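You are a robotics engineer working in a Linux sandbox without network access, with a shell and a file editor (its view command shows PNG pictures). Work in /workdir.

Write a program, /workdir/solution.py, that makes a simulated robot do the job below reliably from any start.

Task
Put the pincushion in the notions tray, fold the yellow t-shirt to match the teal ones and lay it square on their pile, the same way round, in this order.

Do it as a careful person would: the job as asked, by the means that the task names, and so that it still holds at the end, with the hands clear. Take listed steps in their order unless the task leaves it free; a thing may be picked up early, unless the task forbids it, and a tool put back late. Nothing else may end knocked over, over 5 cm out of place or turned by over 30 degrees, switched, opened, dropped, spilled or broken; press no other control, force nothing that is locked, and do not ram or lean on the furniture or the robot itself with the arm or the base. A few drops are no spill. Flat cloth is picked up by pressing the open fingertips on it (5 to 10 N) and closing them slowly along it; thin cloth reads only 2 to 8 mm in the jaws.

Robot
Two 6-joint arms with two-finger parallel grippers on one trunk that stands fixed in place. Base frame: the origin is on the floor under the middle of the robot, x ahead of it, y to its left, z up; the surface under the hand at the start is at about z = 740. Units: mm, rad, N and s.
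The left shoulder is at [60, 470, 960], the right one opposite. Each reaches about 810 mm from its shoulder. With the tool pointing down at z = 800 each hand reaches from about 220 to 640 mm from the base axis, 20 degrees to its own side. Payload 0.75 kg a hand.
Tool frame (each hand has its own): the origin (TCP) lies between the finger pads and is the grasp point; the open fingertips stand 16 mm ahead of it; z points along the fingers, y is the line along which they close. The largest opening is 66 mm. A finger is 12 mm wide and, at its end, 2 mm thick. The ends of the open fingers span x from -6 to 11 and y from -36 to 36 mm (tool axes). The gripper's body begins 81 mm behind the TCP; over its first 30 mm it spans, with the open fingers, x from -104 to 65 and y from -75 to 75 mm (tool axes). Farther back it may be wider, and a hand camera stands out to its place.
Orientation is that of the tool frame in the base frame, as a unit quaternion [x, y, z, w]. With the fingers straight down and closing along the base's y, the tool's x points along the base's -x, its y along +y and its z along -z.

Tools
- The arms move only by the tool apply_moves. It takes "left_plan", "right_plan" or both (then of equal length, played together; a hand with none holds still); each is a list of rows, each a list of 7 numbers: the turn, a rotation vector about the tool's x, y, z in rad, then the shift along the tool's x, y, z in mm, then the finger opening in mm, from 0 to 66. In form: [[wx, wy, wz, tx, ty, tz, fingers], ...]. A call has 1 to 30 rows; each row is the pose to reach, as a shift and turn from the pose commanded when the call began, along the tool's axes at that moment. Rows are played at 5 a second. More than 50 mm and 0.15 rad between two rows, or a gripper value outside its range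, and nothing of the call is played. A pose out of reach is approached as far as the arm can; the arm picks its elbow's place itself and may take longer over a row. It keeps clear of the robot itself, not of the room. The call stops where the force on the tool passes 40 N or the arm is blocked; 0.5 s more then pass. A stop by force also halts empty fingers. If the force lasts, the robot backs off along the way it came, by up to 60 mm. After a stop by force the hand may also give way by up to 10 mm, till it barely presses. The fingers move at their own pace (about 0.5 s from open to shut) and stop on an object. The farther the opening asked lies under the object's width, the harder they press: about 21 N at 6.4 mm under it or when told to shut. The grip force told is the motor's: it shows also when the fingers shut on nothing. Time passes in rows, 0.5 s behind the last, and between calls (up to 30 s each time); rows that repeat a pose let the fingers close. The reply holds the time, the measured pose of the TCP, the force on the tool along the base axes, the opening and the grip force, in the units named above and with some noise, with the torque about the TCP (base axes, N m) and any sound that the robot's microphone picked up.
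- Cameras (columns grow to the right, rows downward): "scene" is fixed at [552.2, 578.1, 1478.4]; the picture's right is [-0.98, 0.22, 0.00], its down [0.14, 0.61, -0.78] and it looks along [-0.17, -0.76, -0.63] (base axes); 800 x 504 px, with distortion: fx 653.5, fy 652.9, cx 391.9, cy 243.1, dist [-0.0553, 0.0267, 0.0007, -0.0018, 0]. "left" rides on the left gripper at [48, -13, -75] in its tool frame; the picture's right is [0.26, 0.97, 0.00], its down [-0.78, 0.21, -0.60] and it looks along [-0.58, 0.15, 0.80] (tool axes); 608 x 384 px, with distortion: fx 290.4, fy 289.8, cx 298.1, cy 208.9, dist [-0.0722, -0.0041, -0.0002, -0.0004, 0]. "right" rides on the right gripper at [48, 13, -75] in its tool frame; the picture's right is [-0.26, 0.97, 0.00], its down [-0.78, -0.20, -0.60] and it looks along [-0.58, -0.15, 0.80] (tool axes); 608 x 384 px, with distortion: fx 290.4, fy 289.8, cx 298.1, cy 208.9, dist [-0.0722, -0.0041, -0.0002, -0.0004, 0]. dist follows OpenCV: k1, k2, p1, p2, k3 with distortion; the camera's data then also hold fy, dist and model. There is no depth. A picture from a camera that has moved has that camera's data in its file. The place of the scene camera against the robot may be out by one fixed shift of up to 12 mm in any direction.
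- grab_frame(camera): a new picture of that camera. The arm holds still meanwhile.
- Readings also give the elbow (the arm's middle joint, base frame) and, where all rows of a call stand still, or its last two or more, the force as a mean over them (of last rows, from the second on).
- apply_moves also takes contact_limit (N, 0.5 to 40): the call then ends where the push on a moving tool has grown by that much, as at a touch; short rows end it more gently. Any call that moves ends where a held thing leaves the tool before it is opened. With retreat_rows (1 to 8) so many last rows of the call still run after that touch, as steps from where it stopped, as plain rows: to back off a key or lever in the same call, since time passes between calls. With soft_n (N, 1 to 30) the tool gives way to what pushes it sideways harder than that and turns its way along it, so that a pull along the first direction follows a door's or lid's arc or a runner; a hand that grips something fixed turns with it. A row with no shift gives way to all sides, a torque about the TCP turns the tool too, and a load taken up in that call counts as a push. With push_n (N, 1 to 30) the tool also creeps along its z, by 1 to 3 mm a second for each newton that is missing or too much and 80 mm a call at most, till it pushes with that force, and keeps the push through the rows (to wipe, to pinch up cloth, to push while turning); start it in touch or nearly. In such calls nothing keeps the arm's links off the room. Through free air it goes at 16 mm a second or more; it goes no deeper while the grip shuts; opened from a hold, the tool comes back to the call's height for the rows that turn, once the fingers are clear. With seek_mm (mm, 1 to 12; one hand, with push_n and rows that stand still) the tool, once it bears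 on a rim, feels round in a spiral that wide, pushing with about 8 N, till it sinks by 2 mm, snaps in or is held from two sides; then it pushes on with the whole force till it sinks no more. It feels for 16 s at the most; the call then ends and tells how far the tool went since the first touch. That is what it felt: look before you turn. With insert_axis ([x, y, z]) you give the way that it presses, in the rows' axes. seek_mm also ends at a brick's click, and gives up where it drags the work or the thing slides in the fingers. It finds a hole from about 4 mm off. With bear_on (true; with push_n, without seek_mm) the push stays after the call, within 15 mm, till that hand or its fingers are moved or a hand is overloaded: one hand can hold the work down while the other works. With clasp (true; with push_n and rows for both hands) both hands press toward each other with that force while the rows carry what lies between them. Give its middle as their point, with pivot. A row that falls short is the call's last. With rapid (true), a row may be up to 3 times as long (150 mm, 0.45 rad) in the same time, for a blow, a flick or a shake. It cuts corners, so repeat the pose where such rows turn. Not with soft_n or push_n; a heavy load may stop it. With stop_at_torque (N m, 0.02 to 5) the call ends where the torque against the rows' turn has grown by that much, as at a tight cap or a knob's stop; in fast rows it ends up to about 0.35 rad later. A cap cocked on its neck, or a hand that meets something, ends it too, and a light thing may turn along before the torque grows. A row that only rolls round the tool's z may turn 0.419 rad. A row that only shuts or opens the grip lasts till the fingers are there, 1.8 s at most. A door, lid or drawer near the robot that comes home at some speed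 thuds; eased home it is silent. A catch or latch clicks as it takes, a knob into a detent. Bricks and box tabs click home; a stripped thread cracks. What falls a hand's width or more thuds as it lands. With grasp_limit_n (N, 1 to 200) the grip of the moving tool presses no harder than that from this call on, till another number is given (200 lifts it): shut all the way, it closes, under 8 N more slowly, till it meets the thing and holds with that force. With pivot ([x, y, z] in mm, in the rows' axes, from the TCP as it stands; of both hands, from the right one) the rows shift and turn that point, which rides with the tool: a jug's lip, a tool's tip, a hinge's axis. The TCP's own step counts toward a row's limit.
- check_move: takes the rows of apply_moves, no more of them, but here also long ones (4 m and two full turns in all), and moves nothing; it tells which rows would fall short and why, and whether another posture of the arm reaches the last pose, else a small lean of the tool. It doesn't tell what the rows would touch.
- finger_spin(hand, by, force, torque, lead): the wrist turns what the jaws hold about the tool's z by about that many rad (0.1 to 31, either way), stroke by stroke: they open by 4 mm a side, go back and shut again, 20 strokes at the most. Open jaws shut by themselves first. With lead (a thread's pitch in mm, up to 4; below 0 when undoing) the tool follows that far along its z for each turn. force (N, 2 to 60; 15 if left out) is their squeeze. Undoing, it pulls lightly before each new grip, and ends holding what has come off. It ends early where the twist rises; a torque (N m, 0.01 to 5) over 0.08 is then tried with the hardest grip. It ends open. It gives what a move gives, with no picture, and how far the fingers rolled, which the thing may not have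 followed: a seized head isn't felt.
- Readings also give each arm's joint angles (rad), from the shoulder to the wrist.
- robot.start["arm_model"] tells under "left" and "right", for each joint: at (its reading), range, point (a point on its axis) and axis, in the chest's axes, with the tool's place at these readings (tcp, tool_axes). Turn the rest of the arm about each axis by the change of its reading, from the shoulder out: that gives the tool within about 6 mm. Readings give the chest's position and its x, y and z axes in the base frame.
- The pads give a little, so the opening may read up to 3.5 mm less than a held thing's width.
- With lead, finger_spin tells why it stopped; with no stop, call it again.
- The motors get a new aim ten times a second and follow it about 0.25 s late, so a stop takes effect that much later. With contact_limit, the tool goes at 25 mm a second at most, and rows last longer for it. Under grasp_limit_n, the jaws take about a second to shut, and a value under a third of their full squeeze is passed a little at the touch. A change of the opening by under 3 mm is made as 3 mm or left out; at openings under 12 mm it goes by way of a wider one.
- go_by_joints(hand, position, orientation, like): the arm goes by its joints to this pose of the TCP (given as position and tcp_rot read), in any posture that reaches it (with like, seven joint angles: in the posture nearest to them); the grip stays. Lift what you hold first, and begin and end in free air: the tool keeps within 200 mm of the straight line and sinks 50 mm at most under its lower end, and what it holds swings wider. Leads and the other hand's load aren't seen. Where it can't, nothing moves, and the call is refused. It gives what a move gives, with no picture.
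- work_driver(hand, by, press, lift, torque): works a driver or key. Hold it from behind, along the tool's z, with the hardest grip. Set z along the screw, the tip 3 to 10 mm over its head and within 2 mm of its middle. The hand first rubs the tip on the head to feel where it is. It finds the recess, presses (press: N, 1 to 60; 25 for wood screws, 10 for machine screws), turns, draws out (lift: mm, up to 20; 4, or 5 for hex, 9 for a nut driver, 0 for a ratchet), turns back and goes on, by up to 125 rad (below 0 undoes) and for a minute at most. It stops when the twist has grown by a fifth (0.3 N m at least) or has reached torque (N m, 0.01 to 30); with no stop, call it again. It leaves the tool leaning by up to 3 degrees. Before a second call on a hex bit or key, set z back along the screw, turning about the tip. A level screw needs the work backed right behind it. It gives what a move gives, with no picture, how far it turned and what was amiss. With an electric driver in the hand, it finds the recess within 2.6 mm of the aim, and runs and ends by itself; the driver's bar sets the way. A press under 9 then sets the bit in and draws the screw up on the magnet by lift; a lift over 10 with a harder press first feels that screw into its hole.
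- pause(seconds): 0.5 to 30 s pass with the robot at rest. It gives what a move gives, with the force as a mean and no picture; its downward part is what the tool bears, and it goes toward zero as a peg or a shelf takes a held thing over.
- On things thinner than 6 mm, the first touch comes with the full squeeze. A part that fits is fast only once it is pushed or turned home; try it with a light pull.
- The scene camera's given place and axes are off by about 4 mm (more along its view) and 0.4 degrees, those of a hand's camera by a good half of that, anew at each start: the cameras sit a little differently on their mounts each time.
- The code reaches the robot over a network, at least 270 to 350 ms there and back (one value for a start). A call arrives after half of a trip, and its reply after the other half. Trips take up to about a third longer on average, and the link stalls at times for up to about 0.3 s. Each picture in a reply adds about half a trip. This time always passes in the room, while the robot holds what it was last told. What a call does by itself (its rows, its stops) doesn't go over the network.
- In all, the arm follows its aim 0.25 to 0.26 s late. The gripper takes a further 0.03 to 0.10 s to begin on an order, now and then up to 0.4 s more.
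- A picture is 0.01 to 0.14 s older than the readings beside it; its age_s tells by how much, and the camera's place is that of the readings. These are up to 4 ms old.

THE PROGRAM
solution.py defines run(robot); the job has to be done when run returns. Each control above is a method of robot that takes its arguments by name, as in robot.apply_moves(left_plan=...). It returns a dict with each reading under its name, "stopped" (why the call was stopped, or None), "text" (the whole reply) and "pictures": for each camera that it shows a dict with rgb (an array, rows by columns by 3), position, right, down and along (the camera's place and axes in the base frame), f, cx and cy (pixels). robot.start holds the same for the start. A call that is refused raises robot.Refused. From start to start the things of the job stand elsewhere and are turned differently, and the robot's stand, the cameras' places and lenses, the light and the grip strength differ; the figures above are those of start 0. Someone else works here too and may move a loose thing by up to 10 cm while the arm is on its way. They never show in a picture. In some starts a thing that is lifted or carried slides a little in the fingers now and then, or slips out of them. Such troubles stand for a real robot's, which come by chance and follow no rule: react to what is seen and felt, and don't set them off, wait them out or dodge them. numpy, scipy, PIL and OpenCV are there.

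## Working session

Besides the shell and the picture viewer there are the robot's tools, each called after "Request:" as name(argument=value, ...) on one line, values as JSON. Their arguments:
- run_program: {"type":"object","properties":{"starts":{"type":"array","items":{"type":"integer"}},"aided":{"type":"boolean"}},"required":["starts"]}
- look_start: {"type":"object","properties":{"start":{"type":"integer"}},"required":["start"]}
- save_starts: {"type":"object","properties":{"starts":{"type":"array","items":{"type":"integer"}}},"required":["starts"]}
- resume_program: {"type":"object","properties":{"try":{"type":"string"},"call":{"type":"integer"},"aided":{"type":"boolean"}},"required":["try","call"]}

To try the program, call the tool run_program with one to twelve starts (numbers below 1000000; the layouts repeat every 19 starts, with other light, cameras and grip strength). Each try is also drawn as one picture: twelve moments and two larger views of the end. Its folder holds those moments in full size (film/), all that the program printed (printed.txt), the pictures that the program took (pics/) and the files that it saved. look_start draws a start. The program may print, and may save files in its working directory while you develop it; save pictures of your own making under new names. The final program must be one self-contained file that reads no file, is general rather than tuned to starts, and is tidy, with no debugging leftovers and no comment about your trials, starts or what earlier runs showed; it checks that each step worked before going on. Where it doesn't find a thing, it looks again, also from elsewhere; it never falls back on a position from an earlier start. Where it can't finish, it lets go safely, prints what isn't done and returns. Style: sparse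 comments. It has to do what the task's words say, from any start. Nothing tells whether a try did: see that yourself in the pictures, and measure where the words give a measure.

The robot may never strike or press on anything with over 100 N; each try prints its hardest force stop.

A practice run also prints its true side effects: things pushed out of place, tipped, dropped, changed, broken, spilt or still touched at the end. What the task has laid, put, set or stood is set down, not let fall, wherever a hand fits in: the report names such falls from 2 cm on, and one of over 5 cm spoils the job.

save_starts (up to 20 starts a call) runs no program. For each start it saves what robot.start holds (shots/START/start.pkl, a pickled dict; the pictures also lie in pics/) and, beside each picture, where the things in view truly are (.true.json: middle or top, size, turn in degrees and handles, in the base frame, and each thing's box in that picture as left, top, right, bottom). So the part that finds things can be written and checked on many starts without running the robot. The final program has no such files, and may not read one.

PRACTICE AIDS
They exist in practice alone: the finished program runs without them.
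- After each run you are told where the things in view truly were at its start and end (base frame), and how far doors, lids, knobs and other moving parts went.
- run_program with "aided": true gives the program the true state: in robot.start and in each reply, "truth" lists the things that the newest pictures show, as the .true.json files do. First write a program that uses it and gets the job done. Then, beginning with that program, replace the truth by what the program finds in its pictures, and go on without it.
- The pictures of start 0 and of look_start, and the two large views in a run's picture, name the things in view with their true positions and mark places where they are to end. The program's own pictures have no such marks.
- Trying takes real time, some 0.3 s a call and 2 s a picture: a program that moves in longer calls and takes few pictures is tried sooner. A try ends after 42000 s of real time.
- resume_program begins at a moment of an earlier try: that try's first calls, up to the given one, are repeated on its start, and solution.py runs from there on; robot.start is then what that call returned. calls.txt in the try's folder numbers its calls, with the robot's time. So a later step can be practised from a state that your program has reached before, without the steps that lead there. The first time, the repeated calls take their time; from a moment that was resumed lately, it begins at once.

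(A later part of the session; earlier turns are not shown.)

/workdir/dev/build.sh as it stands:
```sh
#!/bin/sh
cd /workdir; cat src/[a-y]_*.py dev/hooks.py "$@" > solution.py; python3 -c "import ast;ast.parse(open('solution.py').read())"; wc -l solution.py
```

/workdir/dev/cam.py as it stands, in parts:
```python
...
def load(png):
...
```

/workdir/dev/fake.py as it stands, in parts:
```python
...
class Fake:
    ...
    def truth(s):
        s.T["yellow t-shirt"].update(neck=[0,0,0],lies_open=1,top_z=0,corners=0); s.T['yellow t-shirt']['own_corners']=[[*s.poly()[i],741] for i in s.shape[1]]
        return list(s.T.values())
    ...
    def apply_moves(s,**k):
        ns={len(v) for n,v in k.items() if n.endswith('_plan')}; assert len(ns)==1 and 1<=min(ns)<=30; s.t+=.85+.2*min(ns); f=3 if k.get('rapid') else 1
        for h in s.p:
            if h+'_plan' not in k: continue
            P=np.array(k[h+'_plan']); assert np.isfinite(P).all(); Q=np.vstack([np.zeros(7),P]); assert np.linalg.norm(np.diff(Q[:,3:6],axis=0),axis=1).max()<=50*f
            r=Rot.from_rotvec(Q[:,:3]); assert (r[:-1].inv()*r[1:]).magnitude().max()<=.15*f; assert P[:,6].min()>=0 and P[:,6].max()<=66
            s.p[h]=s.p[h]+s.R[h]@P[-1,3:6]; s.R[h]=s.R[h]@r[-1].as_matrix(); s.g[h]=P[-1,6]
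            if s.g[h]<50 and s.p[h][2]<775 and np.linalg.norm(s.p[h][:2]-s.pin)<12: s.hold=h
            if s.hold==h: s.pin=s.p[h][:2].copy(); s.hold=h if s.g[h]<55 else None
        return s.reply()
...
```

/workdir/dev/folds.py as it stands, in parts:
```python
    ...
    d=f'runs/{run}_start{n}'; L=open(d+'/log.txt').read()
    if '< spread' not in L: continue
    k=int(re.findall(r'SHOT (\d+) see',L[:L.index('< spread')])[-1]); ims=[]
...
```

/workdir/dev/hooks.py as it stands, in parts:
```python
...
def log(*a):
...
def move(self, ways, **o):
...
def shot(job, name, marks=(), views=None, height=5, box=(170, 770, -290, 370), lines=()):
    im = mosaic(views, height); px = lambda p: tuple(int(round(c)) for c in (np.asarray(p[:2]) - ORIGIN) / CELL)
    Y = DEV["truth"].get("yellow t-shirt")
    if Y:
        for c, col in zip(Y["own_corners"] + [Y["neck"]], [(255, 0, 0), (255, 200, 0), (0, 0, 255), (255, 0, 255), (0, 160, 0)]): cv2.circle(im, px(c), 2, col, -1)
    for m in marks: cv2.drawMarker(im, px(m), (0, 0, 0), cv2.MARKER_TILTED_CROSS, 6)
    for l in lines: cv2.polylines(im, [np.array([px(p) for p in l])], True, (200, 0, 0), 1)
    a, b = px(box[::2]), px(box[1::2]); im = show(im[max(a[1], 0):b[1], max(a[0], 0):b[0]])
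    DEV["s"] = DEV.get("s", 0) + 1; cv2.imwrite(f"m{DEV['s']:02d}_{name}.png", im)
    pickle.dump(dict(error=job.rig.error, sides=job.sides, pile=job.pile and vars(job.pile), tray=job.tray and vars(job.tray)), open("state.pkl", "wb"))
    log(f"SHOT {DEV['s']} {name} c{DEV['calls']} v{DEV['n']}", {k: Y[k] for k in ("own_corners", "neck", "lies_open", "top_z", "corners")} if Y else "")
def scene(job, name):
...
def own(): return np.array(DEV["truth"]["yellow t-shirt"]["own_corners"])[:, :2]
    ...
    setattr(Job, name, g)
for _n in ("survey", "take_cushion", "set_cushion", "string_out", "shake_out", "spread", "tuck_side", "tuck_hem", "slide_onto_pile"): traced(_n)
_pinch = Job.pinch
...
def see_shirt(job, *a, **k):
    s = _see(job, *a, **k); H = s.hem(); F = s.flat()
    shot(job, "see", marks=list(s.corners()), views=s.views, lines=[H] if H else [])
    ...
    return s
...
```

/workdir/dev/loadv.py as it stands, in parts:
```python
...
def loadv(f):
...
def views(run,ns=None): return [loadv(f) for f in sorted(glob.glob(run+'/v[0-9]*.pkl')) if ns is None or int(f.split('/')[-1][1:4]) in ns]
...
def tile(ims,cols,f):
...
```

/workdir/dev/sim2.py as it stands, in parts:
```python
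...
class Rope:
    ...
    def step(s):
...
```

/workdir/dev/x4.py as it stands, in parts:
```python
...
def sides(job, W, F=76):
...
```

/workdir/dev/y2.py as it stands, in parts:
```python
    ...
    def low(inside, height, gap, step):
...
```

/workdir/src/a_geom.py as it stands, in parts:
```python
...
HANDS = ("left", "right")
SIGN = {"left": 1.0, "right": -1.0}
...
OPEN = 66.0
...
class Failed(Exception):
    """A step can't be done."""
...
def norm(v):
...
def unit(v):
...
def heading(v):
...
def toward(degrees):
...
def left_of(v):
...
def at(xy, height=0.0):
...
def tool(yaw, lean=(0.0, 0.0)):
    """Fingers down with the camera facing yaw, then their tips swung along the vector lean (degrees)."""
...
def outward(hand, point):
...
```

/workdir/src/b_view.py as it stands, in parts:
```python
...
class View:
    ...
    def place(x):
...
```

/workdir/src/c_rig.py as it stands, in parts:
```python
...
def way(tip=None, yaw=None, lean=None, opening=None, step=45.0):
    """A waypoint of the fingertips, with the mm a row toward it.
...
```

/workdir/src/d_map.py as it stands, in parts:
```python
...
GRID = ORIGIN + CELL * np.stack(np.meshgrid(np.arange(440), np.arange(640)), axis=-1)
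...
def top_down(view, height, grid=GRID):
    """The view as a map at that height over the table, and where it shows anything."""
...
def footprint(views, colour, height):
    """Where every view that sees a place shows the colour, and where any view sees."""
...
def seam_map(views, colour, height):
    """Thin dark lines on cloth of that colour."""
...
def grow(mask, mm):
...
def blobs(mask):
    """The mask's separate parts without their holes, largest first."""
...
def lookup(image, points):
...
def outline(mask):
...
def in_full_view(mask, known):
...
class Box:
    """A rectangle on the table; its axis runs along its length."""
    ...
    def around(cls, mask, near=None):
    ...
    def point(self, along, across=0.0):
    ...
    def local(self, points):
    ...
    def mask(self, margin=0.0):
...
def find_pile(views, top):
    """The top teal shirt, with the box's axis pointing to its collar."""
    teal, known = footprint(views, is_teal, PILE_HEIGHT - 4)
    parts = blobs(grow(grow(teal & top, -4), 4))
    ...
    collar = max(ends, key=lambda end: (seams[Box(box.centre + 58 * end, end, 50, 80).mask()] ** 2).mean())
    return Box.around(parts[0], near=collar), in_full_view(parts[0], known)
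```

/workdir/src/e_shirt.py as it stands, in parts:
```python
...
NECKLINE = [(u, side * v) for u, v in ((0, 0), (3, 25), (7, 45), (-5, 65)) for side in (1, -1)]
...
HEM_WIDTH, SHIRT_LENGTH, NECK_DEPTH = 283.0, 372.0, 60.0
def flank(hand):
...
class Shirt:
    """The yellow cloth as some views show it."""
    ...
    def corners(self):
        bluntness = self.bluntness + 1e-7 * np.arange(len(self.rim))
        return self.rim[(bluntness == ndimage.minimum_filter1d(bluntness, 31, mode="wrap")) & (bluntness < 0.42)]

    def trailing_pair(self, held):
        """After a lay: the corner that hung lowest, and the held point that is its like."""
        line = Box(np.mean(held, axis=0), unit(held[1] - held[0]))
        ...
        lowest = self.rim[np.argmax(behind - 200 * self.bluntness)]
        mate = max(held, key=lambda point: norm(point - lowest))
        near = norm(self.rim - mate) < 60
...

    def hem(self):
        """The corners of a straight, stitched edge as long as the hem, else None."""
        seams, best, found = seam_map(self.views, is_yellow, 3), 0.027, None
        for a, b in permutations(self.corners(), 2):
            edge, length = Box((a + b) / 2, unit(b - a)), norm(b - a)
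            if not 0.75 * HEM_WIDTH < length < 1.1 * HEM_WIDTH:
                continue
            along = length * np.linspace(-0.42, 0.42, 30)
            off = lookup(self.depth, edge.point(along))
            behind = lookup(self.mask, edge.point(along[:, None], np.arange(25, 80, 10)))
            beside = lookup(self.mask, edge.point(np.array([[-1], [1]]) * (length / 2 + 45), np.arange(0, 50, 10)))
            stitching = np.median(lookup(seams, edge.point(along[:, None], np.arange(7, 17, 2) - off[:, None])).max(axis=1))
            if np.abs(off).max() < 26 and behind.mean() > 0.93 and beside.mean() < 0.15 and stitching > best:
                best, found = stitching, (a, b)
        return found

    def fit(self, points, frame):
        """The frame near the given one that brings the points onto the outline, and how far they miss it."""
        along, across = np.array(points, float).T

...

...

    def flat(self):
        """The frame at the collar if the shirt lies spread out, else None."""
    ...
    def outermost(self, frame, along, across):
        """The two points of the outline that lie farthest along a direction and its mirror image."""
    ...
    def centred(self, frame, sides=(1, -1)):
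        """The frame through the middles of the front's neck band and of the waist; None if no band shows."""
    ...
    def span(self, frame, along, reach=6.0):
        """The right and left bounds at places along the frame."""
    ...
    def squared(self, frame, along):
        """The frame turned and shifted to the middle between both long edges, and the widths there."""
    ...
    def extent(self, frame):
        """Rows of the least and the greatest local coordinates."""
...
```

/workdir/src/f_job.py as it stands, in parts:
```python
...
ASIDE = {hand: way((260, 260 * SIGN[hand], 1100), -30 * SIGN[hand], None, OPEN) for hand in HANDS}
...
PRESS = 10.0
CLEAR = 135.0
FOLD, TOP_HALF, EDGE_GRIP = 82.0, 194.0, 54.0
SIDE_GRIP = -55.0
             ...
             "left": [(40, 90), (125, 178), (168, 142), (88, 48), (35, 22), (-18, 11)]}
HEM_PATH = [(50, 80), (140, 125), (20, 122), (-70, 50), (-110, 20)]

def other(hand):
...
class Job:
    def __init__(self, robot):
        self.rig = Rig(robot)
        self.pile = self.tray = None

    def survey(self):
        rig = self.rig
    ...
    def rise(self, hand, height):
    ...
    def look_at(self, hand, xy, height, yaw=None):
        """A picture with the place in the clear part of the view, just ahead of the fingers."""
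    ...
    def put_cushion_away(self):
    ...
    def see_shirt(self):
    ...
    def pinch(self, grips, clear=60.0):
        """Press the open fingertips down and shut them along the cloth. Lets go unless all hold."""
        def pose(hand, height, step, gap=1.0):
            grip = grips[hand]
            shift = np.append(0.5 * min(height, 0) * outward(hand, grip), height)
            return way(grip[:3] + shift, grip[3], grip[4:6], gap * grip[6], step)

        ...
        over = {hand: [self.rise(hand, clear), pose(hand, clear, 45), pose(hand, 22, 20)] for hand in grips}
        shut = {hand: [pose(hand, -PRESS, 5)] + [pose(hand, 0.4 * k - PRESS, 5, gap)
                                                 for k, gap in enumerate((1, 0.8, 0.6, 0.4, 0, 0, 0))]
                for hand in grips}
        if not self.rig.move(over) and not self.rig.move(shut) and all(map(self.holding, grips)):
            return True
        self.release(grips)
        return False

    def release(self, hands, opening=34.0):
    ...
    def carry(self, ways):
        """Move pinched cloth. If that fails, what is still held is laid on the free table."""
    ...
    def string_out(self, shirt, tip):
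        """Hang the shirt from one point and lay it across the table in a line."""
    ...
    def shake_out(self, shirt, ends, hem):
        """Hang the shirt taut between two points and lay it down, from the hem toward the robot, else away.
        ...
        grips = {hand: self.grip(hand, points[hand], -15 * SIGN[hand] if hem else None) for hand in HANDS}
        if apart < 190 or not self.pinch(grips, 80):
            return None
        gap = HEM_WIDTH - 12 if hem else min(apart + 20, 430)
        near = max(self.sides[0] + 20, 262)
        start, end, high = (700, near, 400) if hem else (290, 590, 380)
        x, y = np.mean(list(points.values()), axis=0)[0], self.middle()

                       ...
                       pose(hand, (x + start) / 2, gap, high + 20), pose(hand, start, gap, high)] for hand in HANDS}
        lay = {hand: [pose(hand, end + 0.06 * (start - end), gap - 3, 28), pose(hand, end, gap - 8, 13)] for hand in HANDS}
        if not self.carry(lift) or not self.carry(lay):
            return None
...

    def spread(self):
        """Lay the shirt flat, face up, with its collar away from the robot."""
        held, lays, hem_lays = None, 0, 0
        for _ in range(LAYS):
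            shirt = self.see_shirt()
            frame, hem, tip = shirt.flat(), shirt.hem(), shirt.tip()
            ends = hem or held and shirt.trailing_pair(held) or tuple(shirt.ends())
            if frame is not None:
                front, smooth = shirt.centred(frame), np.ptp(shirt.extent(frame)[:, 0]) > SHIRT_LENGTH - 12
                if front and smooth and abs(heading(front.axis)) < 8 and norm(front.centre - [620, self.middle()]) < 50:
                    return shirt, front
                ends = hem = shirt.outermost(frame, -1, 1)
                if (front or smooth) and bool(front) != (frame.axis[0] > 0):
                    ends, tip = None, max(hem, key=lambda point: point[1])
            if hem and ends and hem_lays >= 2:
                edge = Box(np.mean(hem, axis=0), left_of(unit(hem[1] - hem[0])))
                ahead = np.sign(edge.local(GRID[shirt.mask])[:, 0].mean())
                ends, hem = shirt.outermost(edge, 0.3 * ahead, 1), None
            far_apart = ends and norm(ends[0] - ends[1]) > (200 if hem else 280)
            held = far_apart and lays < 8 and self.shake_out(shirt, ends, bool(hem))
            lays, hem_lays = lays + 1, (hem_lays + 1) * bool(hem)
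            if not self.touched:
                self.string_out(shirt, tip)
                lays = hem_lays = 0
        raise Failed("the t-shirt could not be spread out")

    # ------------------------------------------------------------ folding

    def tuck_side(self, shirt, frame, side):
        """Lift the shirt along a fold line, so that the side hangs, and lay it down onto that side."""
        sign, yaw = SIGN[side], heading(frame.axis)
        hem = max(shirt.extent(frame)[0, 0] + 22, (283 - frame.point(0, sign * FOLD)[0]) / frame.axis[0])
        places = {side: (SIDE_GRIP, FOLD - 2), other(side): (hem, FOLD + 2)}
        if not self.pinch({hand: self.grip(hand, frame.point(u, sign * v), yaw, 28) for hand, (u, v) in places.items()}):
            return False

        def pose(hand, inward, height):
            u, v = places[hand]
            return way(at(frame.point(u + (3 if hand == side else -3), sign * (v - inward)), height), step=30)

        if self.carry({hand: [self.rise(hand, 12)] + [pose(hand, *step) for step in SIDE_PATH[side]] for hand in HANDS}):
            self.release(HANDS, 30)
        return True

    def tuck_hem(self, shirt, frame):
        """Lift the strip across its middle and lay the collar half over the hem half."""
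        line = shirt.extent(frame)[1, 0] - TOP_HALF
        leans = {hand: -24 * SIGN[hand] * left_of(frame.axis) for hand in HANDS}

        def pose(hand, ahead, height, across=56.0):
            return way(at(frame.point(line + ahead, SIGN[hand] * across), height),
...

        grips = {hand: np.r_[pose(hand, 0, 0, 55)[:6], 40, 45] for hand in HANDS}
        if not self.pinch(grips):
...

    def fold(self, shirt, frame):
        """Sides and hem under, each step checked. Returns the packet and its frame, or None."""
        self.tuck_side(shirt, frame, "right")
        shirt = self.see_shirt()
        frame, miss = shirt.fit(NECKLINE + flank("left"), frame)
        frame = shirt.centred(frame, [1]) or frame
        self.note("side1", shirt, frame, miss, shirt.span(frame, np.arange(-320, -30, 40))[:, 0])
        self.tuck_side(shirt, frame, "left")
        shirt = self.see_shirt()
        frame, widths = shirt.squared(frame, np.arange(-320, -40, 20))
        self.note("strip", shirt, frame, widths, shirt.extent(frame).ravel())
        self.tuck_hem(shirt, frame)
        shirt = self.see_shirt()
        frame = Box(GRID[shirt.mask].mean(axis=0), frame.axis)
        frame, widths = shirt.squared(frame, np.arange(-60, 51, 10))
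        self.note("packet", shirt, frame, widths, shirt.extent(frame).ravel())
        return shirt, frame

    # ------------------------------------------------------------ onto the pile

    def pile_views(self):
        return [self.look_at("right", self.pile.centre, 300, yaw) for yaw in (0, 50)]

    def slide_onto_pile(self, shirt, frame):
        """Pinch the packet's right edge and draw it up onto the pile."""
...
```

```bash
cd /workdir && grep -c "held False" runs/019_start*/log.txt | tr '\n' ' '; echo; cat > tmp/h.py <<'E'
import re,sys; exec(open('dev/loadv.py').read())
def shirt_at(run,k):
    L=open(run+'/log.txt').read(); n=int(re.search(rf'SHOT {k} see c\d+ v(\d+)',L).group(1)); V=views(run,(n-1,n)); S=pickle.load(open(run+'/state.pkl','rb')); near,far,right,left=S['sides']
    top=((GRID > [near + 3, right + 8]) & (GRID < [far - 8, left - 2])).all(axis=-1); y=footprint(V,is_yellow,5)[0]
    return Shirt(blobs(grow(grow(y&top&~Box(**S['tray']).mask(5),-2),2))[0],V)
E
cat tmp/h.py > dev/shirts.py; cat >> tmp/h.py <<'E'
ims=[]
for n in (14,17,9,11,13,0,2,4,8,12):
    run=f'runs/019_start{n}'; s=shirt_at(run,4); im=cv2.imread(run+'/m04_see.png')[40:240,20:310]; im=cv2.resize(im,None,fx=1.3,fy=1.3,interpolation=cv2.INTER_CUBIC); cv2.putText(im,str(n),(3,14),0,.5,(0,140,0),1); ims.append(im)
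    C=s.corners(); C=C[C[:,0]<440]; seams=seam_map(s.views,is_yellow,3)
    for a,b in permutations(C,2):
        edge,length=Box((a+b)/2,unit(b-a)),norm(b-a)
        if length<170 or b[1]>a[1]: continue
        along=length*np.linspace(-.42,.42,30); off=lookup(s.depth,edge.point(along)); st=np.median(lookup(seams, edge.point(along[:, None], np.arange(7, 17, 2) - off[:, None])).max(axis=1))
        print(n,a,b,'len',round(length),'off',np.abs(off).max().round(),'stitch %.3f'%st)
tile(ims,5,'tmp/a.png')
E
python3 tmp/h.py
```

```text
runs/019_start0/log.txt:0 runs/019_start1/log.txt:0 runs/019_start11/log.txt:0 runs/019_start12/log.txt:0 runs/019_start13/log.txt:0 runs/019_start14/log.txt:0 runs/019_start17/log.txt:0 runs/019_start2/log.txt:0 runs/019_start4/log.txt:0 runs/019_start6/log.txt:0 runs/019_start8/log.txt:1 runs/019_start9/log.txt:0 
14 [394. 128.] [398. -70.] len 198 off 17.0 stitch 0.054
17 [396. 140.] [404. -62.] len 202 off 11.0 stitch 0.045
9 [400. 138.] [ 390. -124.] len 262 off 31.0 stitch 0.048
13 [418. 148.] [ 408. -122.] len 270 off 31.0 stitch 0.045
0 [356. 154.] [ 372. -116.] len 270 off 17.0 stitch 0.049
2 [368. 178.] [358. -92.] len 270 off 17.0 stitch 0.046
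4 [416. 164.] [ 402. -108.] len 272 off 19.0 stitch 0.048
8 [370. 116.] [ 402. -144.] len 262 off 14.0 stitch 0.053
12 [394. 160.] [ 410. -104.] len 264 off 23.0 stitch 0.048
```

View /workdir/tmp/a.png

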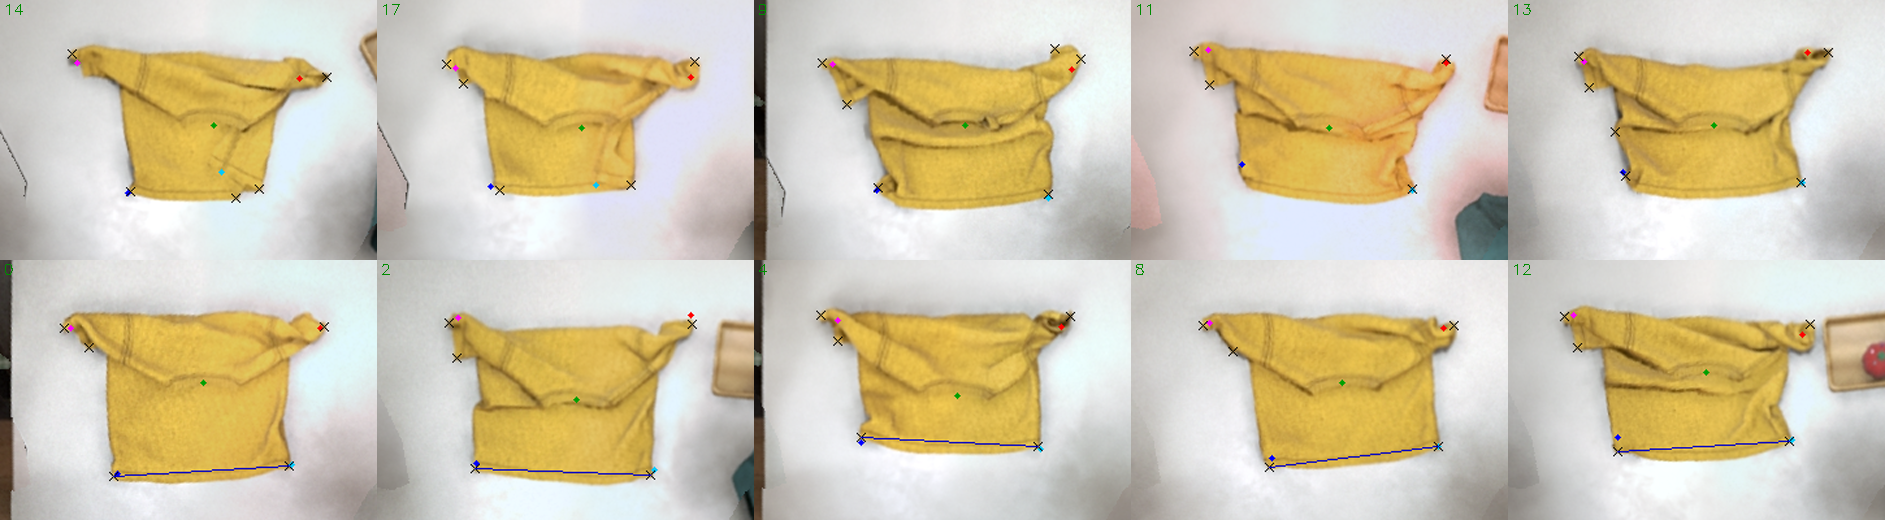

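```bash
cd /workdir && cat > tmp/e.py <<'E'
import re,sys; exec(open('dev/shirts.py').read())
ims=[]
for n in (0,13,4,11,2,12):
    run=f'runs/019_start{n}'; V=[v for v in views(run) if v.hand=='right'][-5:]; T=V[-1].truth; t=T['teal_top']; P=Box(t['centre'][:2],toward(t['yaw']+90),199,180)
    if n==0: print([ (P.local(v.place[:2]).round(), v.place[2].round()) for v in V])
    M=[footprint(V,is_yellow,h)[0] for h in (25,40,52,64,76)]; U=blobs(np.any(M,axis=0)&P.mask(90))[0]
    g=P.point(*np.meshgrid(np.arange(150,-150,-1.),np.arange(150,-150,-1.),indexing='ij')); im=np.clip(top_down(V[2],60,g)[0]*225,0,255).astype(np.uint8)[:,:,::-1].copy()
    px=lambda p:np.int32(150-P.local(p)[...,::-1])
    cv2.polylines(im,[px(outline(U))],True,(0,0,255),1); cv2.polylines(im,[px(outline(blobs(M[2]&P.mask(90))[0]))],True,(0,160,0),1); cv2.rectangle(im,(60,50),(240,250),(200,0,0),1)
    for c in T['yellow t-shirt']['corners']+[T['yellow t-shirt']['neck']]: cv2.circle(im,tuple(map(int,px(np.array(c[:2])))),2,(0,0,0),-1)
    ims.append(cv2.resize(im,None,fx=1.7,fy=1.7,interpolation=cv2.INTER_CUBIC))
tile(ims,3,'tmp/a.png')
E
python3 tmp/e.py
```

```text
[(array([-122.,   -7.]), np.float64(1139.0)), (array([-77., -95.]), np.float64(1139.0)), (array([-50., -11.]), np.float64(1169.0)), (array([ -44., -198.]), np.float64(1168.0)), (array([-101.,  146.]), np.float64(1168.0))]
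```

View /workdir/tmp/a.png

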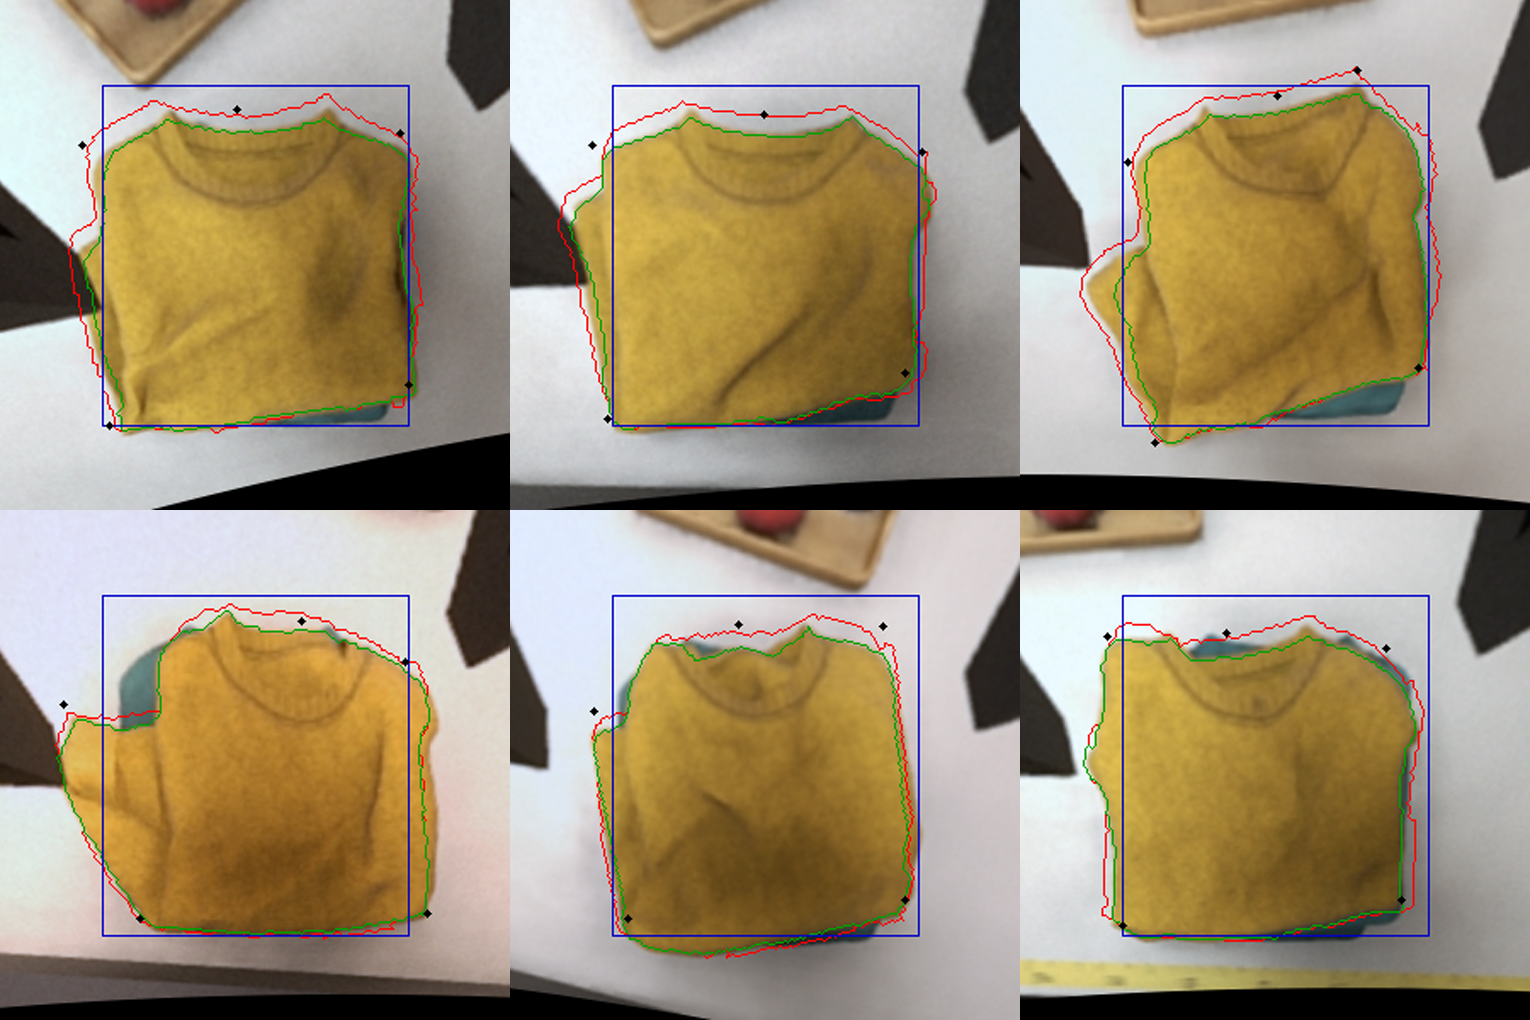

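```bash
cd /workdir && cp -r src tmp/src_019 && python3 - <<'E'
import re
p='src/e_shirt.py'; s=open(p).read()
s=s.replace("(bluntness < 0.42)]","(bluntness < 0.435)]")
s=s.replace("if not 0.75 * HEM_WIDTH < length < 1.1 * HEM_WIDTH:","if not 0.62 * HEM_WIDTH < length < 1.1 * HEM_WIDTH:")
old=s[s.index("    def hem(self):"):s.index("    def fit(self")]
new='''    def hem(self):
        """The corners of the longest stitched edge that may be the hem, else None."""
        seams, edges = seam_map(self.views, is_yellow, 3), []
        for a, b in permutations(self.corners(), 2):
            edge, length = Box((a + b) / 2, unit(b - a)), norm(b - a)
            if not 0.62 * HEM_WIDTH < length < 1.1 * HEM_WIDTH:
                continue
            along = length * np.linspace(-0.42, 0.42, 30)
            bulge = lookup(self.depth, edge.point(along))
            behind = lookup(self.mask, edge.point(along[:, None], np.arange(25, 80, 10)))
            beside = lookup(self.mask, edge.point(np.array([[-1], [1]]) * (length / 2 + 45), np.arange(0, 50, 10)))
            stitching = lookup(seams, edge.point(along[:, None], np.arange(7, 17, 2) - bulge[:, None])).max(axis=1)
            if (-26 < bulge.min() and bulge.max() < 0.14 * length and behind.mean() > 0.93 and beside.mean() < 0.15
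                    and np.median(stitching) > 0.027):
                edges.append((a, b))
        return max(edges, key=lambda edge: norm(edge[0] - edge[1]), default=None)

'''
s=s.replace(old,new)
s=s.replace('''    def trailing_pair(self, held):
        """After a lay: the corner that hung lowest, and the held point that is its like."""''','''    def trailing_pair(self, held, pick=max):
        """After a lay: the corner that hung lowest, and the held point farthest from it (or nearest)."""''').replace("mate = max(held, key","mate = pick(held, key")
open(p,'w').write(s)
E
cat > tmp/h2.py <<'E'
import re,sys,os; exec(open('dev/shirts.py').read())
from multiprocessing import Pool
def one(run):
    out=[]; L=open(run+'/log.txt').read(); L=L[:L.index('< spread')] if '< spread' in L else L
    for k,old in re.findall(r'SHOT (\d+) see.*\n  area \S+ hem (None|\(.*?\))',L):
        s=shirt_at(run,int(k)); H=s.hem(); own=np.array(s.views[-1].truth['yellow t-shirt']['own_corners'])[:,:2]
        w=lambda p:f"{['hem0','hem1','A','B'][norm(own-p).argmin()]}@{norm(own-p).min():.0f}"
        new=H and (w(H[0]),w(H[1]),round(norm(H[0]-H[1])))
        if (H is None)!=(old=='None') or H and max(norm(own[:2]-p).min() for p in H)>30: out.append(f'{run[5:]}:{k} old {old} new {new}')
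    return out
for o in Pool(2).map(one,sorted(glob.glob('runs/01[89]_*'))): [print(l) for l in o]
E
python3 tmp/h2.py
```

```text
019_start0:3 old None new ('B@7', 'A@143', 288)
019_start11:4 old None new ('hem0@40', 'hem1@1', 248)
019_start11:5 old None new ('B@19', 'hem0@97', 209)
019_start12:3 old None new ('hem0@53', 'B@15', 280)
019_start13:3 old None new ('B@7', 'A@103', 283)
019_start13:4 old None new ('hem0@7', 'hem1@1', 270)
019_start14:3 old None new ('A@169', 'A@36', 185)
019_start14:4 old None new ('hem0@4', 'hem1@63', 198)
019_start14:6 old None new ('hem0@9', 'hem1@11', 193)
019_start14:10 old ('hem0@34', 'hem1@17') new ('hem0@34', 'hem1@17', 226)
019_start17:3 old None new ('B@11', 'A@94', 290)
019_start17:4 old None new ('hem0@15', 'hem1@54', 202)
019_start17:5 old None new ('B@8', 'A@134', 208)
019_start17:6 old None new ('hem0@10', 'hem1@28', 205)
019_start2:2 old None new ('hem1@9', 'hem0@17', 188)
019_start2:3 old None new ('hem1@153', 'A@41', 185)
019_start8:2 old None new ('A@37', 'B@38', 304)
019_start9:3 old None new ('B@11', 'A@133', 278)
019_start9:4 old None new ('hem0@5', 'hem1@5', 262)
019_start9:5 old None new ('B@11', 'hem0@97', 212)
```

```bash
cd /workdir && python3 - <<'E'
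p='src/e_shirt.py'; s=open(p).read()
old=s[s.index("    def hem(self):"):s.index("    def fit(self")]
new='''    def hem(self, after_lay=False):
        """The corners of a stitched edge that may be the hem, else None. It may be bent where a lay has trailed it."""
        seams, edges = seam_map(self.views, is_yellow, 3), []
        for a, b in permutations(self.corners(), 2):
            edge, length = Box((a + b) / 2, unit(b - a)), norm(b - a)
            shortest, roundest = (0.62, 38) if after_lay and edge.axis[1] < -0.97 else (0.78, 24)
            if not shortest * HEM_WIDTH < length < 1.1 * HEM_WIDTH:
                continue
            along = length * np.linspace(-0.42, 0.42, 30)
            bulge = lookup(self.depth, edge.point(along))
            behind = lookup(self.mask, edge.point(along[:, None], np.arange(25, 80, 10)))
            beside = lookup(self.mask, edge.point(np.array([[-1], [1]]) * (length / 2 + 45), np.arange(0, 50, 10)))
            stitching = lookup(seams, edge.point(along[:, None], np.arange(7, 17, 2) - bulge[:, None])).max(axis=1)
            if (-24 < bulge.min() and bulge.max() < roundest and behind.mean() > 0.93 and beside.mean() < 0.15
                    and np.median(stitching) > 0.027):
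                edges.append((a, b))
        return max(edges, key=lambda edge: norm(edge[0] - edge[1]), default=None)

'''
s=s.replace(old,new); open(p,'w').write(s)
E
sed -i 's/H=s.hem()/H=s.hem(int(k)>2)/' tmp/h2.py; python3 tmp/h2.py
```

```text
019_start11:4 old None new ('hem0@40', 'hem1@1', 248)
019_start13:4 old None new ('hem0@7', 'hem1@1', 270)
019_start14:4 old None new ('hem0@4', 'hem1@63', 198)
019_start14:10 old ('hem0@34', 'hem1@17') new ('hem0@34', 'hem1@17', 226)
019_start17:4 old None new ('hem0@15', 'hem1@54', 202)
019_start17:6 old None new ('hem0@10', 'hem1@28', 205)
019_start8:2 old None new ('A@37', 'B@38', 304)
019_start9:4 old None new ('hem0@5', 'hem1@5', 262)
```

```bash
cd /workdir && sed -i 's/< length < 1.1 \* HEM_WIDTH/< length < 1.06 * HEM_WIDTH/' src/e_shirt.py && python3 - <<'E'
p='src/f_job.py'; s=open(p).read()
def rep(a,b):
    global s
    assert s.count(a)==1,(s.count(a),a); s=s.replace(a,b)
def between(a,b,new):
    global s
    i=s.index(a); j=s.index(b,i) if b else len(s); s=s[:i]+new+s[j:]
between("FOLD, TOP_HALF","HEM_PATH",'''TOP_HALF = 194.0
# The side folds close in toward the hem, which keeps the lower half hidden in the packet.
SHOULDER_GRIP = -55.0
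FOLD_LINE = {"right": (82.0, 78.0), "left": (85.0, 68.0)}
# Steps inward and heights for a side, steps ahead and heights for the hem.
SIDE_PATH = {"right": [(40, 90), (125, 180), (146, 148), (55, 55), (10, 18), (-22, 11)],
             "left": [(40, 85), (122, 168), (140, 140), (55, 55), (12, 18), (-18, 11)]}
''')
rep('''        self.pile = self.tray = None
''','''        self.pile = self.tray = None
        self.press = PRESS
''')
rep('''        shut = {hand: [pose(hand, -PRESS, 5)] + [pose(hand, 0.4 * k - PRESS, 5, gap)
                                                 for k, gap in enumerate((1, 0.8, 0.6, 0.4, 0, 0, 0))]
                for hand in grips}
        if not self.rig.move(over) and not self.rig.move(shut) and all(map(self.holding, grips)):
            return True
        self.release(grips)
        return False
''','''        shut = {hand: [pose(hand, -self.press, 5)] + [pose(hand, 0.4 * k - self.press, 5, gap)
                                                      for k, gap in enumerate((1, 0.8, 0.6, 0.4, 0, 0, 0))]
                for hand in grips}
        stop = self.rig.move(over) or self.rig.move(shut)
        held = not stop and all(map(self.holding, grips))
        self.press = PRESS if held or stop else min(self.press + 4, 2 * PRESS)
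        if not held:
            self.release(grips)
        return held
''')
rep('''        gap = HEM_WIDTH - 12 if hem else min(apart + 20, 430)
        near = max(self.sides[0] + 20, 262)
        start, end, high = (700, near, 400) if hem else (290, 590, 380)
''','''        gap = min(apart + 45, HEM_WIDTH - 12) if hem else min(apart + 20, 430)
        near = max(self.sides[0] + 20, 262)
        start, end, high, touch = (700, near, 400, 400) if hem else (290, 590, 380, 325)
''')
rep('''        lay = {hand: [pose(hand, end + 0.06 * (start - end), gap - 3, 28), pose(hand, end, gap - 8, 13)] for hand in HANDS}
''','''        lay = {hand: [pose(hand, start, gap, touch), pose(hand, end + 0.06 * (start - end), gap - 3, 28),
                      pose(hand, end, gap - 8, 13)] for hand in HANDS}
''')
between("    def spread(self):","    # ------------------------------------------------------------ folding",'''    def spread(self):
        """Lay the shirt flat, face up, with its collar away from the robot."""
        held, hem_lays, other_lays = None, 0, 0
        for _ in range(LAYS):
            shirt = self.see_shirt()
            frame, hem, tip = shirt.flat(), shirt.hem(bool(held)), shirt.tip()
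            ends = hem or held and shirt.trailing_pair(held, min if other_lays == 3 else max) or tuple(shirt.ends())
            if frame is not None:
                front, smooth = shirt.centred(frame), np.ptp(shirt.extent(frame)[:, 0]) > SHIRT_LENGTH - 12
                if front and smooth and abs(heading(front.axis)) < 8 and norm(front.centre - [620, self.middle()]) < 50:
                    return shirt, front
                ends = hem = shirt.outermost(frame, -1, 1)
                if (front or smooth) and bool(front) != (frame.axis[0] > 0):
                    ends, tip = None, max(hem, key=lambda point: point[1])
            if hem and ends and hem_lays >= (2 if norm(hem[0] - hem[1]) > 0.85 * HEM_WIDTH else 1):
                edge = Box(np.mean(hem, axis=0), left_of(unit(hem[1] - hem[0])))
                ahead = np.sign(edge.local(GRID[shirt.mask])[:, 0].mean())
                ends, hem = shirt.outermost(edge, 0.3 * ahead, 1), None
            promising = ends and (hem or other_lays < 5 and norm(ends[0] - ends[1]) > 270)
            held = promising and self.shake_out(shirt, ends, bool(hem))
            if not self.touched:
                self.string_out(shirt, tip)
                hem_lays = other_lays = 0
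            elif held:
                hem_lays, other_lays = (hem_lays + 1, 0) if hem else (0, other_lays + 1)
        raise Failed("the t-shirt could not be spread out")

''')
rep("if apart < 190 or not","if apart < 150 or not")
between("    def tuck_side(","    def tuck_hem(",'''    def tuck_side(self, shirt, frame, side):
        """Lift the shirt along a fold line, so that the side hangs, and lay it down onto that side."""
        sign, yaw, (upper, lower) = SIGN[side], heading(frame.axis), FOLD_LINE[side]
        hem = max(shirt.extent(frame)[0, 0] + 22, (283 - frame.point(0, sign * lower)[0]) / frame.axis[0])
        places = {side: (SHOULDER_GRIP, upper), other(side): (hem, lower)}
        if not self.pinch({hand: self.grip(hand, frame.point(u, sign * v), yaw, 28) for hand, (u, v) in places.items()}):
            return False

        def pose(hand, inward, height):
            u, v = places[hand]
            if hand != side:
                inward, height = max(0.88 * inward, -8), 0.88 * height + 1.5
            return way(at(frame.point(u + (3 if hand == side else -3), sign * (v - inward)), height), step=30)

        if self.carry({hand: [self.rise(hand, 12)] + [pose(hand, *step) for step in SIDE_PATH[side]] for hand in HANDS}):
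            self.release(HANDS, 30)
        return True

''')
rep("def pose(hand, ahead, height, across=56.0):","def pose(hand, ahead, height, across=54.0):")
rep("np.r_[pose(hand, 0, 0, 55)[:6], 40, 45]","np.r_[pose(hand, 0, 0, 52)[:6], 40, 45]")
between("    def fold(self","    # ------------------------------------------------------------ onto",'''    def fold(self, shirt, frame):
        """Sides and hem under, each step checked. Returns the packet and its frame, or None."""
        def attempt(step, *side):
            seen = shirt
            for _ in range(3):
                done, seen = step(seen, frame, *side), self.see_shirt()
                if done:
                    break
            return seen

        shirt = attempt(self.tuck_side, "right")
        frame, miss = shirt.fit(NECKLINE + flank("left"), frame)
        frame = shirt.centred(frame, [1]) or frame
        self.note("side1", shirt, frame, miss, shirt.span(frame, np.arange(-320, -30, 40))[:, 0])
        shirt = attempt(self.tuck_side, "left")
        frame, widths = shirt.squared(frame, np.arange(-320, -40, 20))
        self.note("strip", shirt, frame, widths, shirt.extent(frame).ravel())
        shirt = attempt(self.tuck_hem)
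        frame = Box(GRID[shirt.mask].mean(axis=0), frame.axis)
        frame, widths = shirt.squared(frame, np.arange(-60, 51, 10))
        self.note("packet", shirt, frame, widths, shirt.extent(frame).ravel())
        return shirt, frame

''')
between("    def pile_views(",None,'''    def see_pile(self):
        views = [self.look_at("right", self.pile.centre, 300, yaw) for yaw in (0, 50)]
        self.pile = find_pile(views, self.top)[0]

    def see_stack(self):
        """The outline of the shirt on the pile, whatever the height of its parts."""
        views = [self.look_at("right", self.pile.point(along, across), 330, yaw)
                 for along, across, yaw in ((20, 110, -20), (70, 40, 20), (0, -20, 60))]
        hull = np.any([footprint(views, is_yellow, height)[0] for height in range(28, 77, 8)], axis=0)
        parts = blobs(grow(grow(hull & self.pile.mask(150), -2), 2))
        return Shirt(parts[0], views) if parts else None

    def slide_onto_pile(self, shirt, frame):
        """Pinch the packet's right edge and draw it up onto the pile."""
        rig, pile, (low, high) = self.rig, self.pile, shirt.extent(frame)
        middle = (low[0] + high[0]) / 2
        right, left = np.median(shirt.span(frame, middle + np.arange(-40, 21, 10)), axis=0)
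        side, inside = left_of(frame.axis), EDGE_GAP - 7
        point = frame.point(middle + EDGE_AHEAD, right + inside - EDGE_GAP / 2)
        grip = way(at(point), heading(frame.axis), EDGE_LEAN * side, EDGE_GAP)
        if not self.pinch({"right": grip}, 80):
            return False
        stop = inside - (left - right) / 2 - 14

        def pose(across, height, step=20, opening=None):
            return way(at(pile.point(EDGE_AHEAD, across), height), heading(pile.axis), None, opening, step)

        first = point - 25 * side
        if self.carry({"right": [self.rise("right", 15), way(at(first, 70), step=15), pose(130, EDGE_HEIGHT),
                                 pose(20, EDGE_HEIGHT), pose(stop + 5, 80), pose(stop, 58, 8)]}):
            gaps = np.minimum(np.array([14, 26, 38, 52, 66, 66]), EDGE_GAP + 6)
            rig.move({"right": [pose(stop - gap / 2, 58 + k, opening=gap) for k, gap in enumerate(gaps)]
                      + [pose(stop - gaps[-1] / 2, 120)]})
        return True

    def nudge(self, point, direction, reach):
        """Push along direction with both fingertips, from that far before the point up to it."""
        yaw = heading(direction)
        yaw = min((yaw, yaw + 180, yaw - 180), key=lambda turned: abs(turned - heading(outward("right", point))))

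        def pose(back, height, step):
            return way(at(point - back * direction, height), yaw, 18 * direction, OPEN, step)

        self.rig.move({"right": [self.rise("right", CLEAR), pose(reach, CLEAR, 45), pose(reach, 24, 25), pose(0, 34, 6),
                                 pose(0, 34, 6), pose(25, 40, 12), pose(25, CLEAR, 30)]})
''')
rep("TOP_HALF = 194.0\n","TOP_HALF = 194.0\nEDGE_GAP, EDGE_AHEAD, EDGE_LEAN, EDGE_HEIGHT = 56.0, -20.0, 0.0, 108.0\n")
rep('''            shift = np.append(0.5 * min(height, 0) * outward(hand, grip), height)
''','''            tilt = abs(tool(grip[3], grip[4:6])[2, 1]) * gap * grip[6] / 2
            shift = np.append(0.5 * min(height, 0) * outward(hand, grip), height + tilt)
''')
open(p,'w').write(s)
p='src/d_map.py'; s=open(p).read()
rep("    return Box.around(parts[0], near=collar), in_full_view(parts[0], known)","    return Box.around(parts[0], near=collar), in_full_view(parts[0], known)")
p='dev/hooks.py'; s=open(p).read()
rep("H = s.hem(); F","H = s.hem(True); F"); rep('"slide_onto_pile")','"slide_onto_pile", "nudge")')
open(p,'w').write(s)
E
cat > dev/y3.py <<'E'
def note(job, name, shirt, frame, *a): log("NOTE", name, frame.centre, round(heading(frame.axis), 1), *a)
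Job.note = note
def stack_shot(job, S, name):
    t = DEV["truth"]["teal_top"]; P = Box(t["centre"][:2], toward(t["yaw"] + 90), 199, 180); Y = DEV["truth"]["yellow t-shirt"]
    g = P.point(*np.meshgrid(np.arange(150, -150, -1.), np.arange(150, -150, -1.), indexing="ij")); im = np.clip(top_down(S.views[1], 55, g)[0] * 225, 0, 255).astype(np.uint8)[:, :, ::-1].copy()
    px = lambda p: np.int32(150 - P.local(p)[..., ::-1])
    cv2.polylines(im, [px(S.rim)], True, (0, 0, 255), 1); cv2.rectangle(im, (60, 50), (240, 250), (200, 0, 0), 1)
    for c in Y["corners"] + [Y["neck"]]: cv2.circle(im, tuple(map(int, px(np.array(c[:2])))), 2, (0, 0, 0), -1)
    DEV["s"] = DEV.get("s", 0) + 1; cv2.imwrite(f"k{DEV['s']:02d}_{name}.png", im)
    log("STACK", name, f"v{DEV['n']} c{DEV['calls']}", "corners", P.local(np.array(Y["corners"])[:, :2]).round().tolist(), "neck", P.local(np.array(Y["neck"][:2])).round(), "top", Y["top_z"], "teal", t["centre"], t["yaw"], "ext", S.extent(job.pile).round().ravel(), "est", P.local(job.pile.centre).round())
_stack = Job.see_stack
def see_stack(job):
    S = _stack(job)
    if S: stack_shot(job, S, "stack")
    return S
Job.see_stack = see_stack
E
cat > dev/y4.py <<'E'
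SECOND = {"A": [(40, 80), (120, 158), (135, 135), (55, 55), (12, 18), (-18, 11)], "B": [(40, 90), (125, 180), (146, 148), (55, 55), (12, 18), (-18, 11)], "C": [(40, 85), (122, 168), (140, 140), (55, 55), (10, 20), (-38, 11)]}
VAR = dict(zip((0, 1, 2, 4, 6, 8, 9, 11, 12, 13, 14, 17), [("ABC"[k % 3], *[(56, -20, 0), (56, -20, 18), (44, -20, 14), (56, -36, 14)][k // 3]) for k in range(12)]))
def experiment(job, L):
    global EDGE_GAP, EDGE_AHEAD, EDGE_LEAN
    T = DEV["truth"]; var = VAR[L]; log("VAR", var); SIDE_PATH["left"] = SECOND[var[0]]; EDGE_GAP, EDGE_AHEAD, EDGE_LEAN = var[1:]
    job.survey()
    job.put_cushion_away()
    shirt, frame = job.fold(*job.spread())
    job.rig.move({"left": [ASIDE["left"]]})
    job.see_pile(); job.pile.centre = job.pile.point(5, 3); log("pile", vars(job.pile), T["teal_top"])
    job.slide_onto_pile(shirt, frame) or job.slide_onto_pile(job.see_shirt(), frame)
    S = job.see_stack(); scene(job, "laid")
    rim = job.pile.local(S.rim); u, v = rim[np.argmax(rim[:, 1] - 100 * (rim[:, 0] > 40))]
    if v > 98:
        job.nudge(job.pile.point(u - 25, 96), -left_of(job.pile.axis), v - 96 + 28); job.see_stack(); scene(job, "nudged")
LAYS = 9
E
dev/build.sh dev/y3.py dev/y4.py && sed -i 's/s.p\[h\]\[2\]<775/s.p[h][2]<782/' dev/fake.py && timeout 500 python3 dev/fake.py N 2 11; grep -v "^  c" tmp/fake/log.txt | cut -c1-160 | tail -12
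```

```text
1305 solution.py
start 2
 ~~~~~~~~~~^^^^^^^^^^^^^^^^^
  File "/workdir/solution.py", line 1281, in stack_shot
    for c in Y["corners"] + [Y["neck"]]: cv2.circle(im, tuple(map(int, px(np.array(c[:2])))), 2, (0, 0, 0), -1)
             ~~~~~~~~~~~~~^~~~~~~~~~~~~
TypeError: unsupported operand type(s) for +: 'int' and 'list'

wall 12 t 169.3500000000001
start 11
  ~~~~~~~~~~^^^^^^^^^^^^^^^^^^^^
  File "/workdir/solution.py", line 1296, in experiment
    job.put_cushion_away()
    ~~~~~~~~~~~~~~~~~~~~^^
  File "/workdir/solution.py", line 912, in put_cushion_away
    raise Failed("the pincushion is not in the tray")
Failed: the pincushion is not in the tray

wall 10 t 182.20000000000005
< set_cushion None
Traceback (most recent call last):
  File "/workdir/solution.py", line 1270, in run
    try: experiment(job, layout(robot))
         ~~~~~~~~~~^^^^^^^^^^^^^^^^^^^^
  File "/workdir/solution.py", line 1296, in experiment
    job.put_cushion_away()
    ~~~~~~~~~~~~~~~~~~~~^^
  File "/workdir/solution.py", line 912, in put_cushion_away
    raise Failed("the pincushion is not in the tray")
Failed: the pincushion is not in the tray
```

```bash
cd /workdir && sed -i 's/corners=0)/corners=[[0,0,0]]*4)/' dev/fake.py && grep "^  c\|^[<>]" tmp/fake/log.txt | sed -n 18,44p | cut -c1-150
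```

```text
  c31 t=50.8 w=5 | l [329, 178, 1137, -3, -18, -11, 66] err [0.5 0.5 7.6] F [0 0 0] op 66.0 | r [345, -142, 1150, -19, -19, 21, 66] err [ 0.1 -0.8  8.
  c34 t=54.2 w=5 | r [260, -260, 1100, 30, 0, 0, 66] err [-1.8 -1.   5.2] F [0 0 0] op 66.0 
> take_cushion c34
  c35 t=57.1 w=5 | l [290, 282, 820, -39, 0, 0, 66] err [-0.3 -0.8  0.4] F [0 0 0] op 66.0 
  c37 t=59.9 w=6 | l [291, 281, 746, -39, 0, 0, 30] err [-0.7 -0.7  0.4] F [0 0 0] op 50 
< take_cushion True
> set_cushion c37
  c38 t=62.6 w=6 | l [286, 230, 780, -47, 0, 0, 30] err [-0.5 -1.   0.7] F [0 0 0] op 50 
  c39 t=64.6 w=6 | l [287, 231, 744, -47, 0, 0, 30] err [ 0.3 -0.   0.7] F [0 0 0] op 50 
  c40 t=66.1 w=6 | l [287, 231, 784, -47, 0, 0, 64] err [ 7.7 -7.7 10.8] F [0 0 0] op 64.0 
< set_cushion None
  c41 t=68.9 w=6 | l [329, 178, 1137, -3, -18, -11, 66] err [0.5 0.5 7.6] F [0 0 0] op 66.0 | r [345, -142, 1150, -19, -19, 21, 66] err [ 0.1 -0.8  8.
  c44 t=72.4 w=6 | r [260, -260, 1100, 30, 0, 0, 66] err [-1.8 -1.   5.2] F [0 0 0] op 66.0 
> take_cushion c44
  c45 t=76.7 w=6 | l [294, 225, 820, -46, 0, 0, 66] err [-0.4 -1.1  0.9] F [0 0 0] op 66.0 
  c47 t=79.5 w=6 | l [294, 223, 746, -46, 0, 0, 30] err [-0.6 -1.   0.9] F [0 0 0] op 50 
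< take_cushion True
> set_cushion c47
  c48 t=82.0 w=6 | l [286, 230, 780, -47, 0, 0, 30] err [-0.5 -1.   0.7] F [0 0 0] op 50 
  c49 t=84.0 w=6 | l [287, 231, 745, -47, 0, 0, 30] err [ 0.3 -0.   0.7] F [0 0 0] op 50 
  c50 t=85.5 w=6 | l [287, 231, 785, -47, 0, 0, 64] err [ 7.7 -7.7 10.8] F [0 0 0] op 64.0 
< set_cushion None
  c51 t=88.3 w=6 | l [329, 178, 1137, -3, -18, -11, 66] err [0.5 0.5 7.6] F [0 0 0] op 66.0 | r [345, -142, 1150, -19, -19, 21, 66] err [ 0.1 -0.8  8.
  c54 t=91.8 w=7 | r [260, -260, 1100, 30, 0, 0, 66] err [-1.8 -1.   5.2] F [0 0 0] op 66.0 
> take_cushion c54
  c55 t=96.0 w=7 | l [294, 225, 820, -46, 0, 0, 66] err [-0.4 -1.1  0.9] F [0 0 0] op 66.0 
  c57 t=98.9 w=7 | l [294, 223, 746, -46, 0, 0, 30] err [-0.6 -1.   0.9] F [0 0 0] op 50 
```

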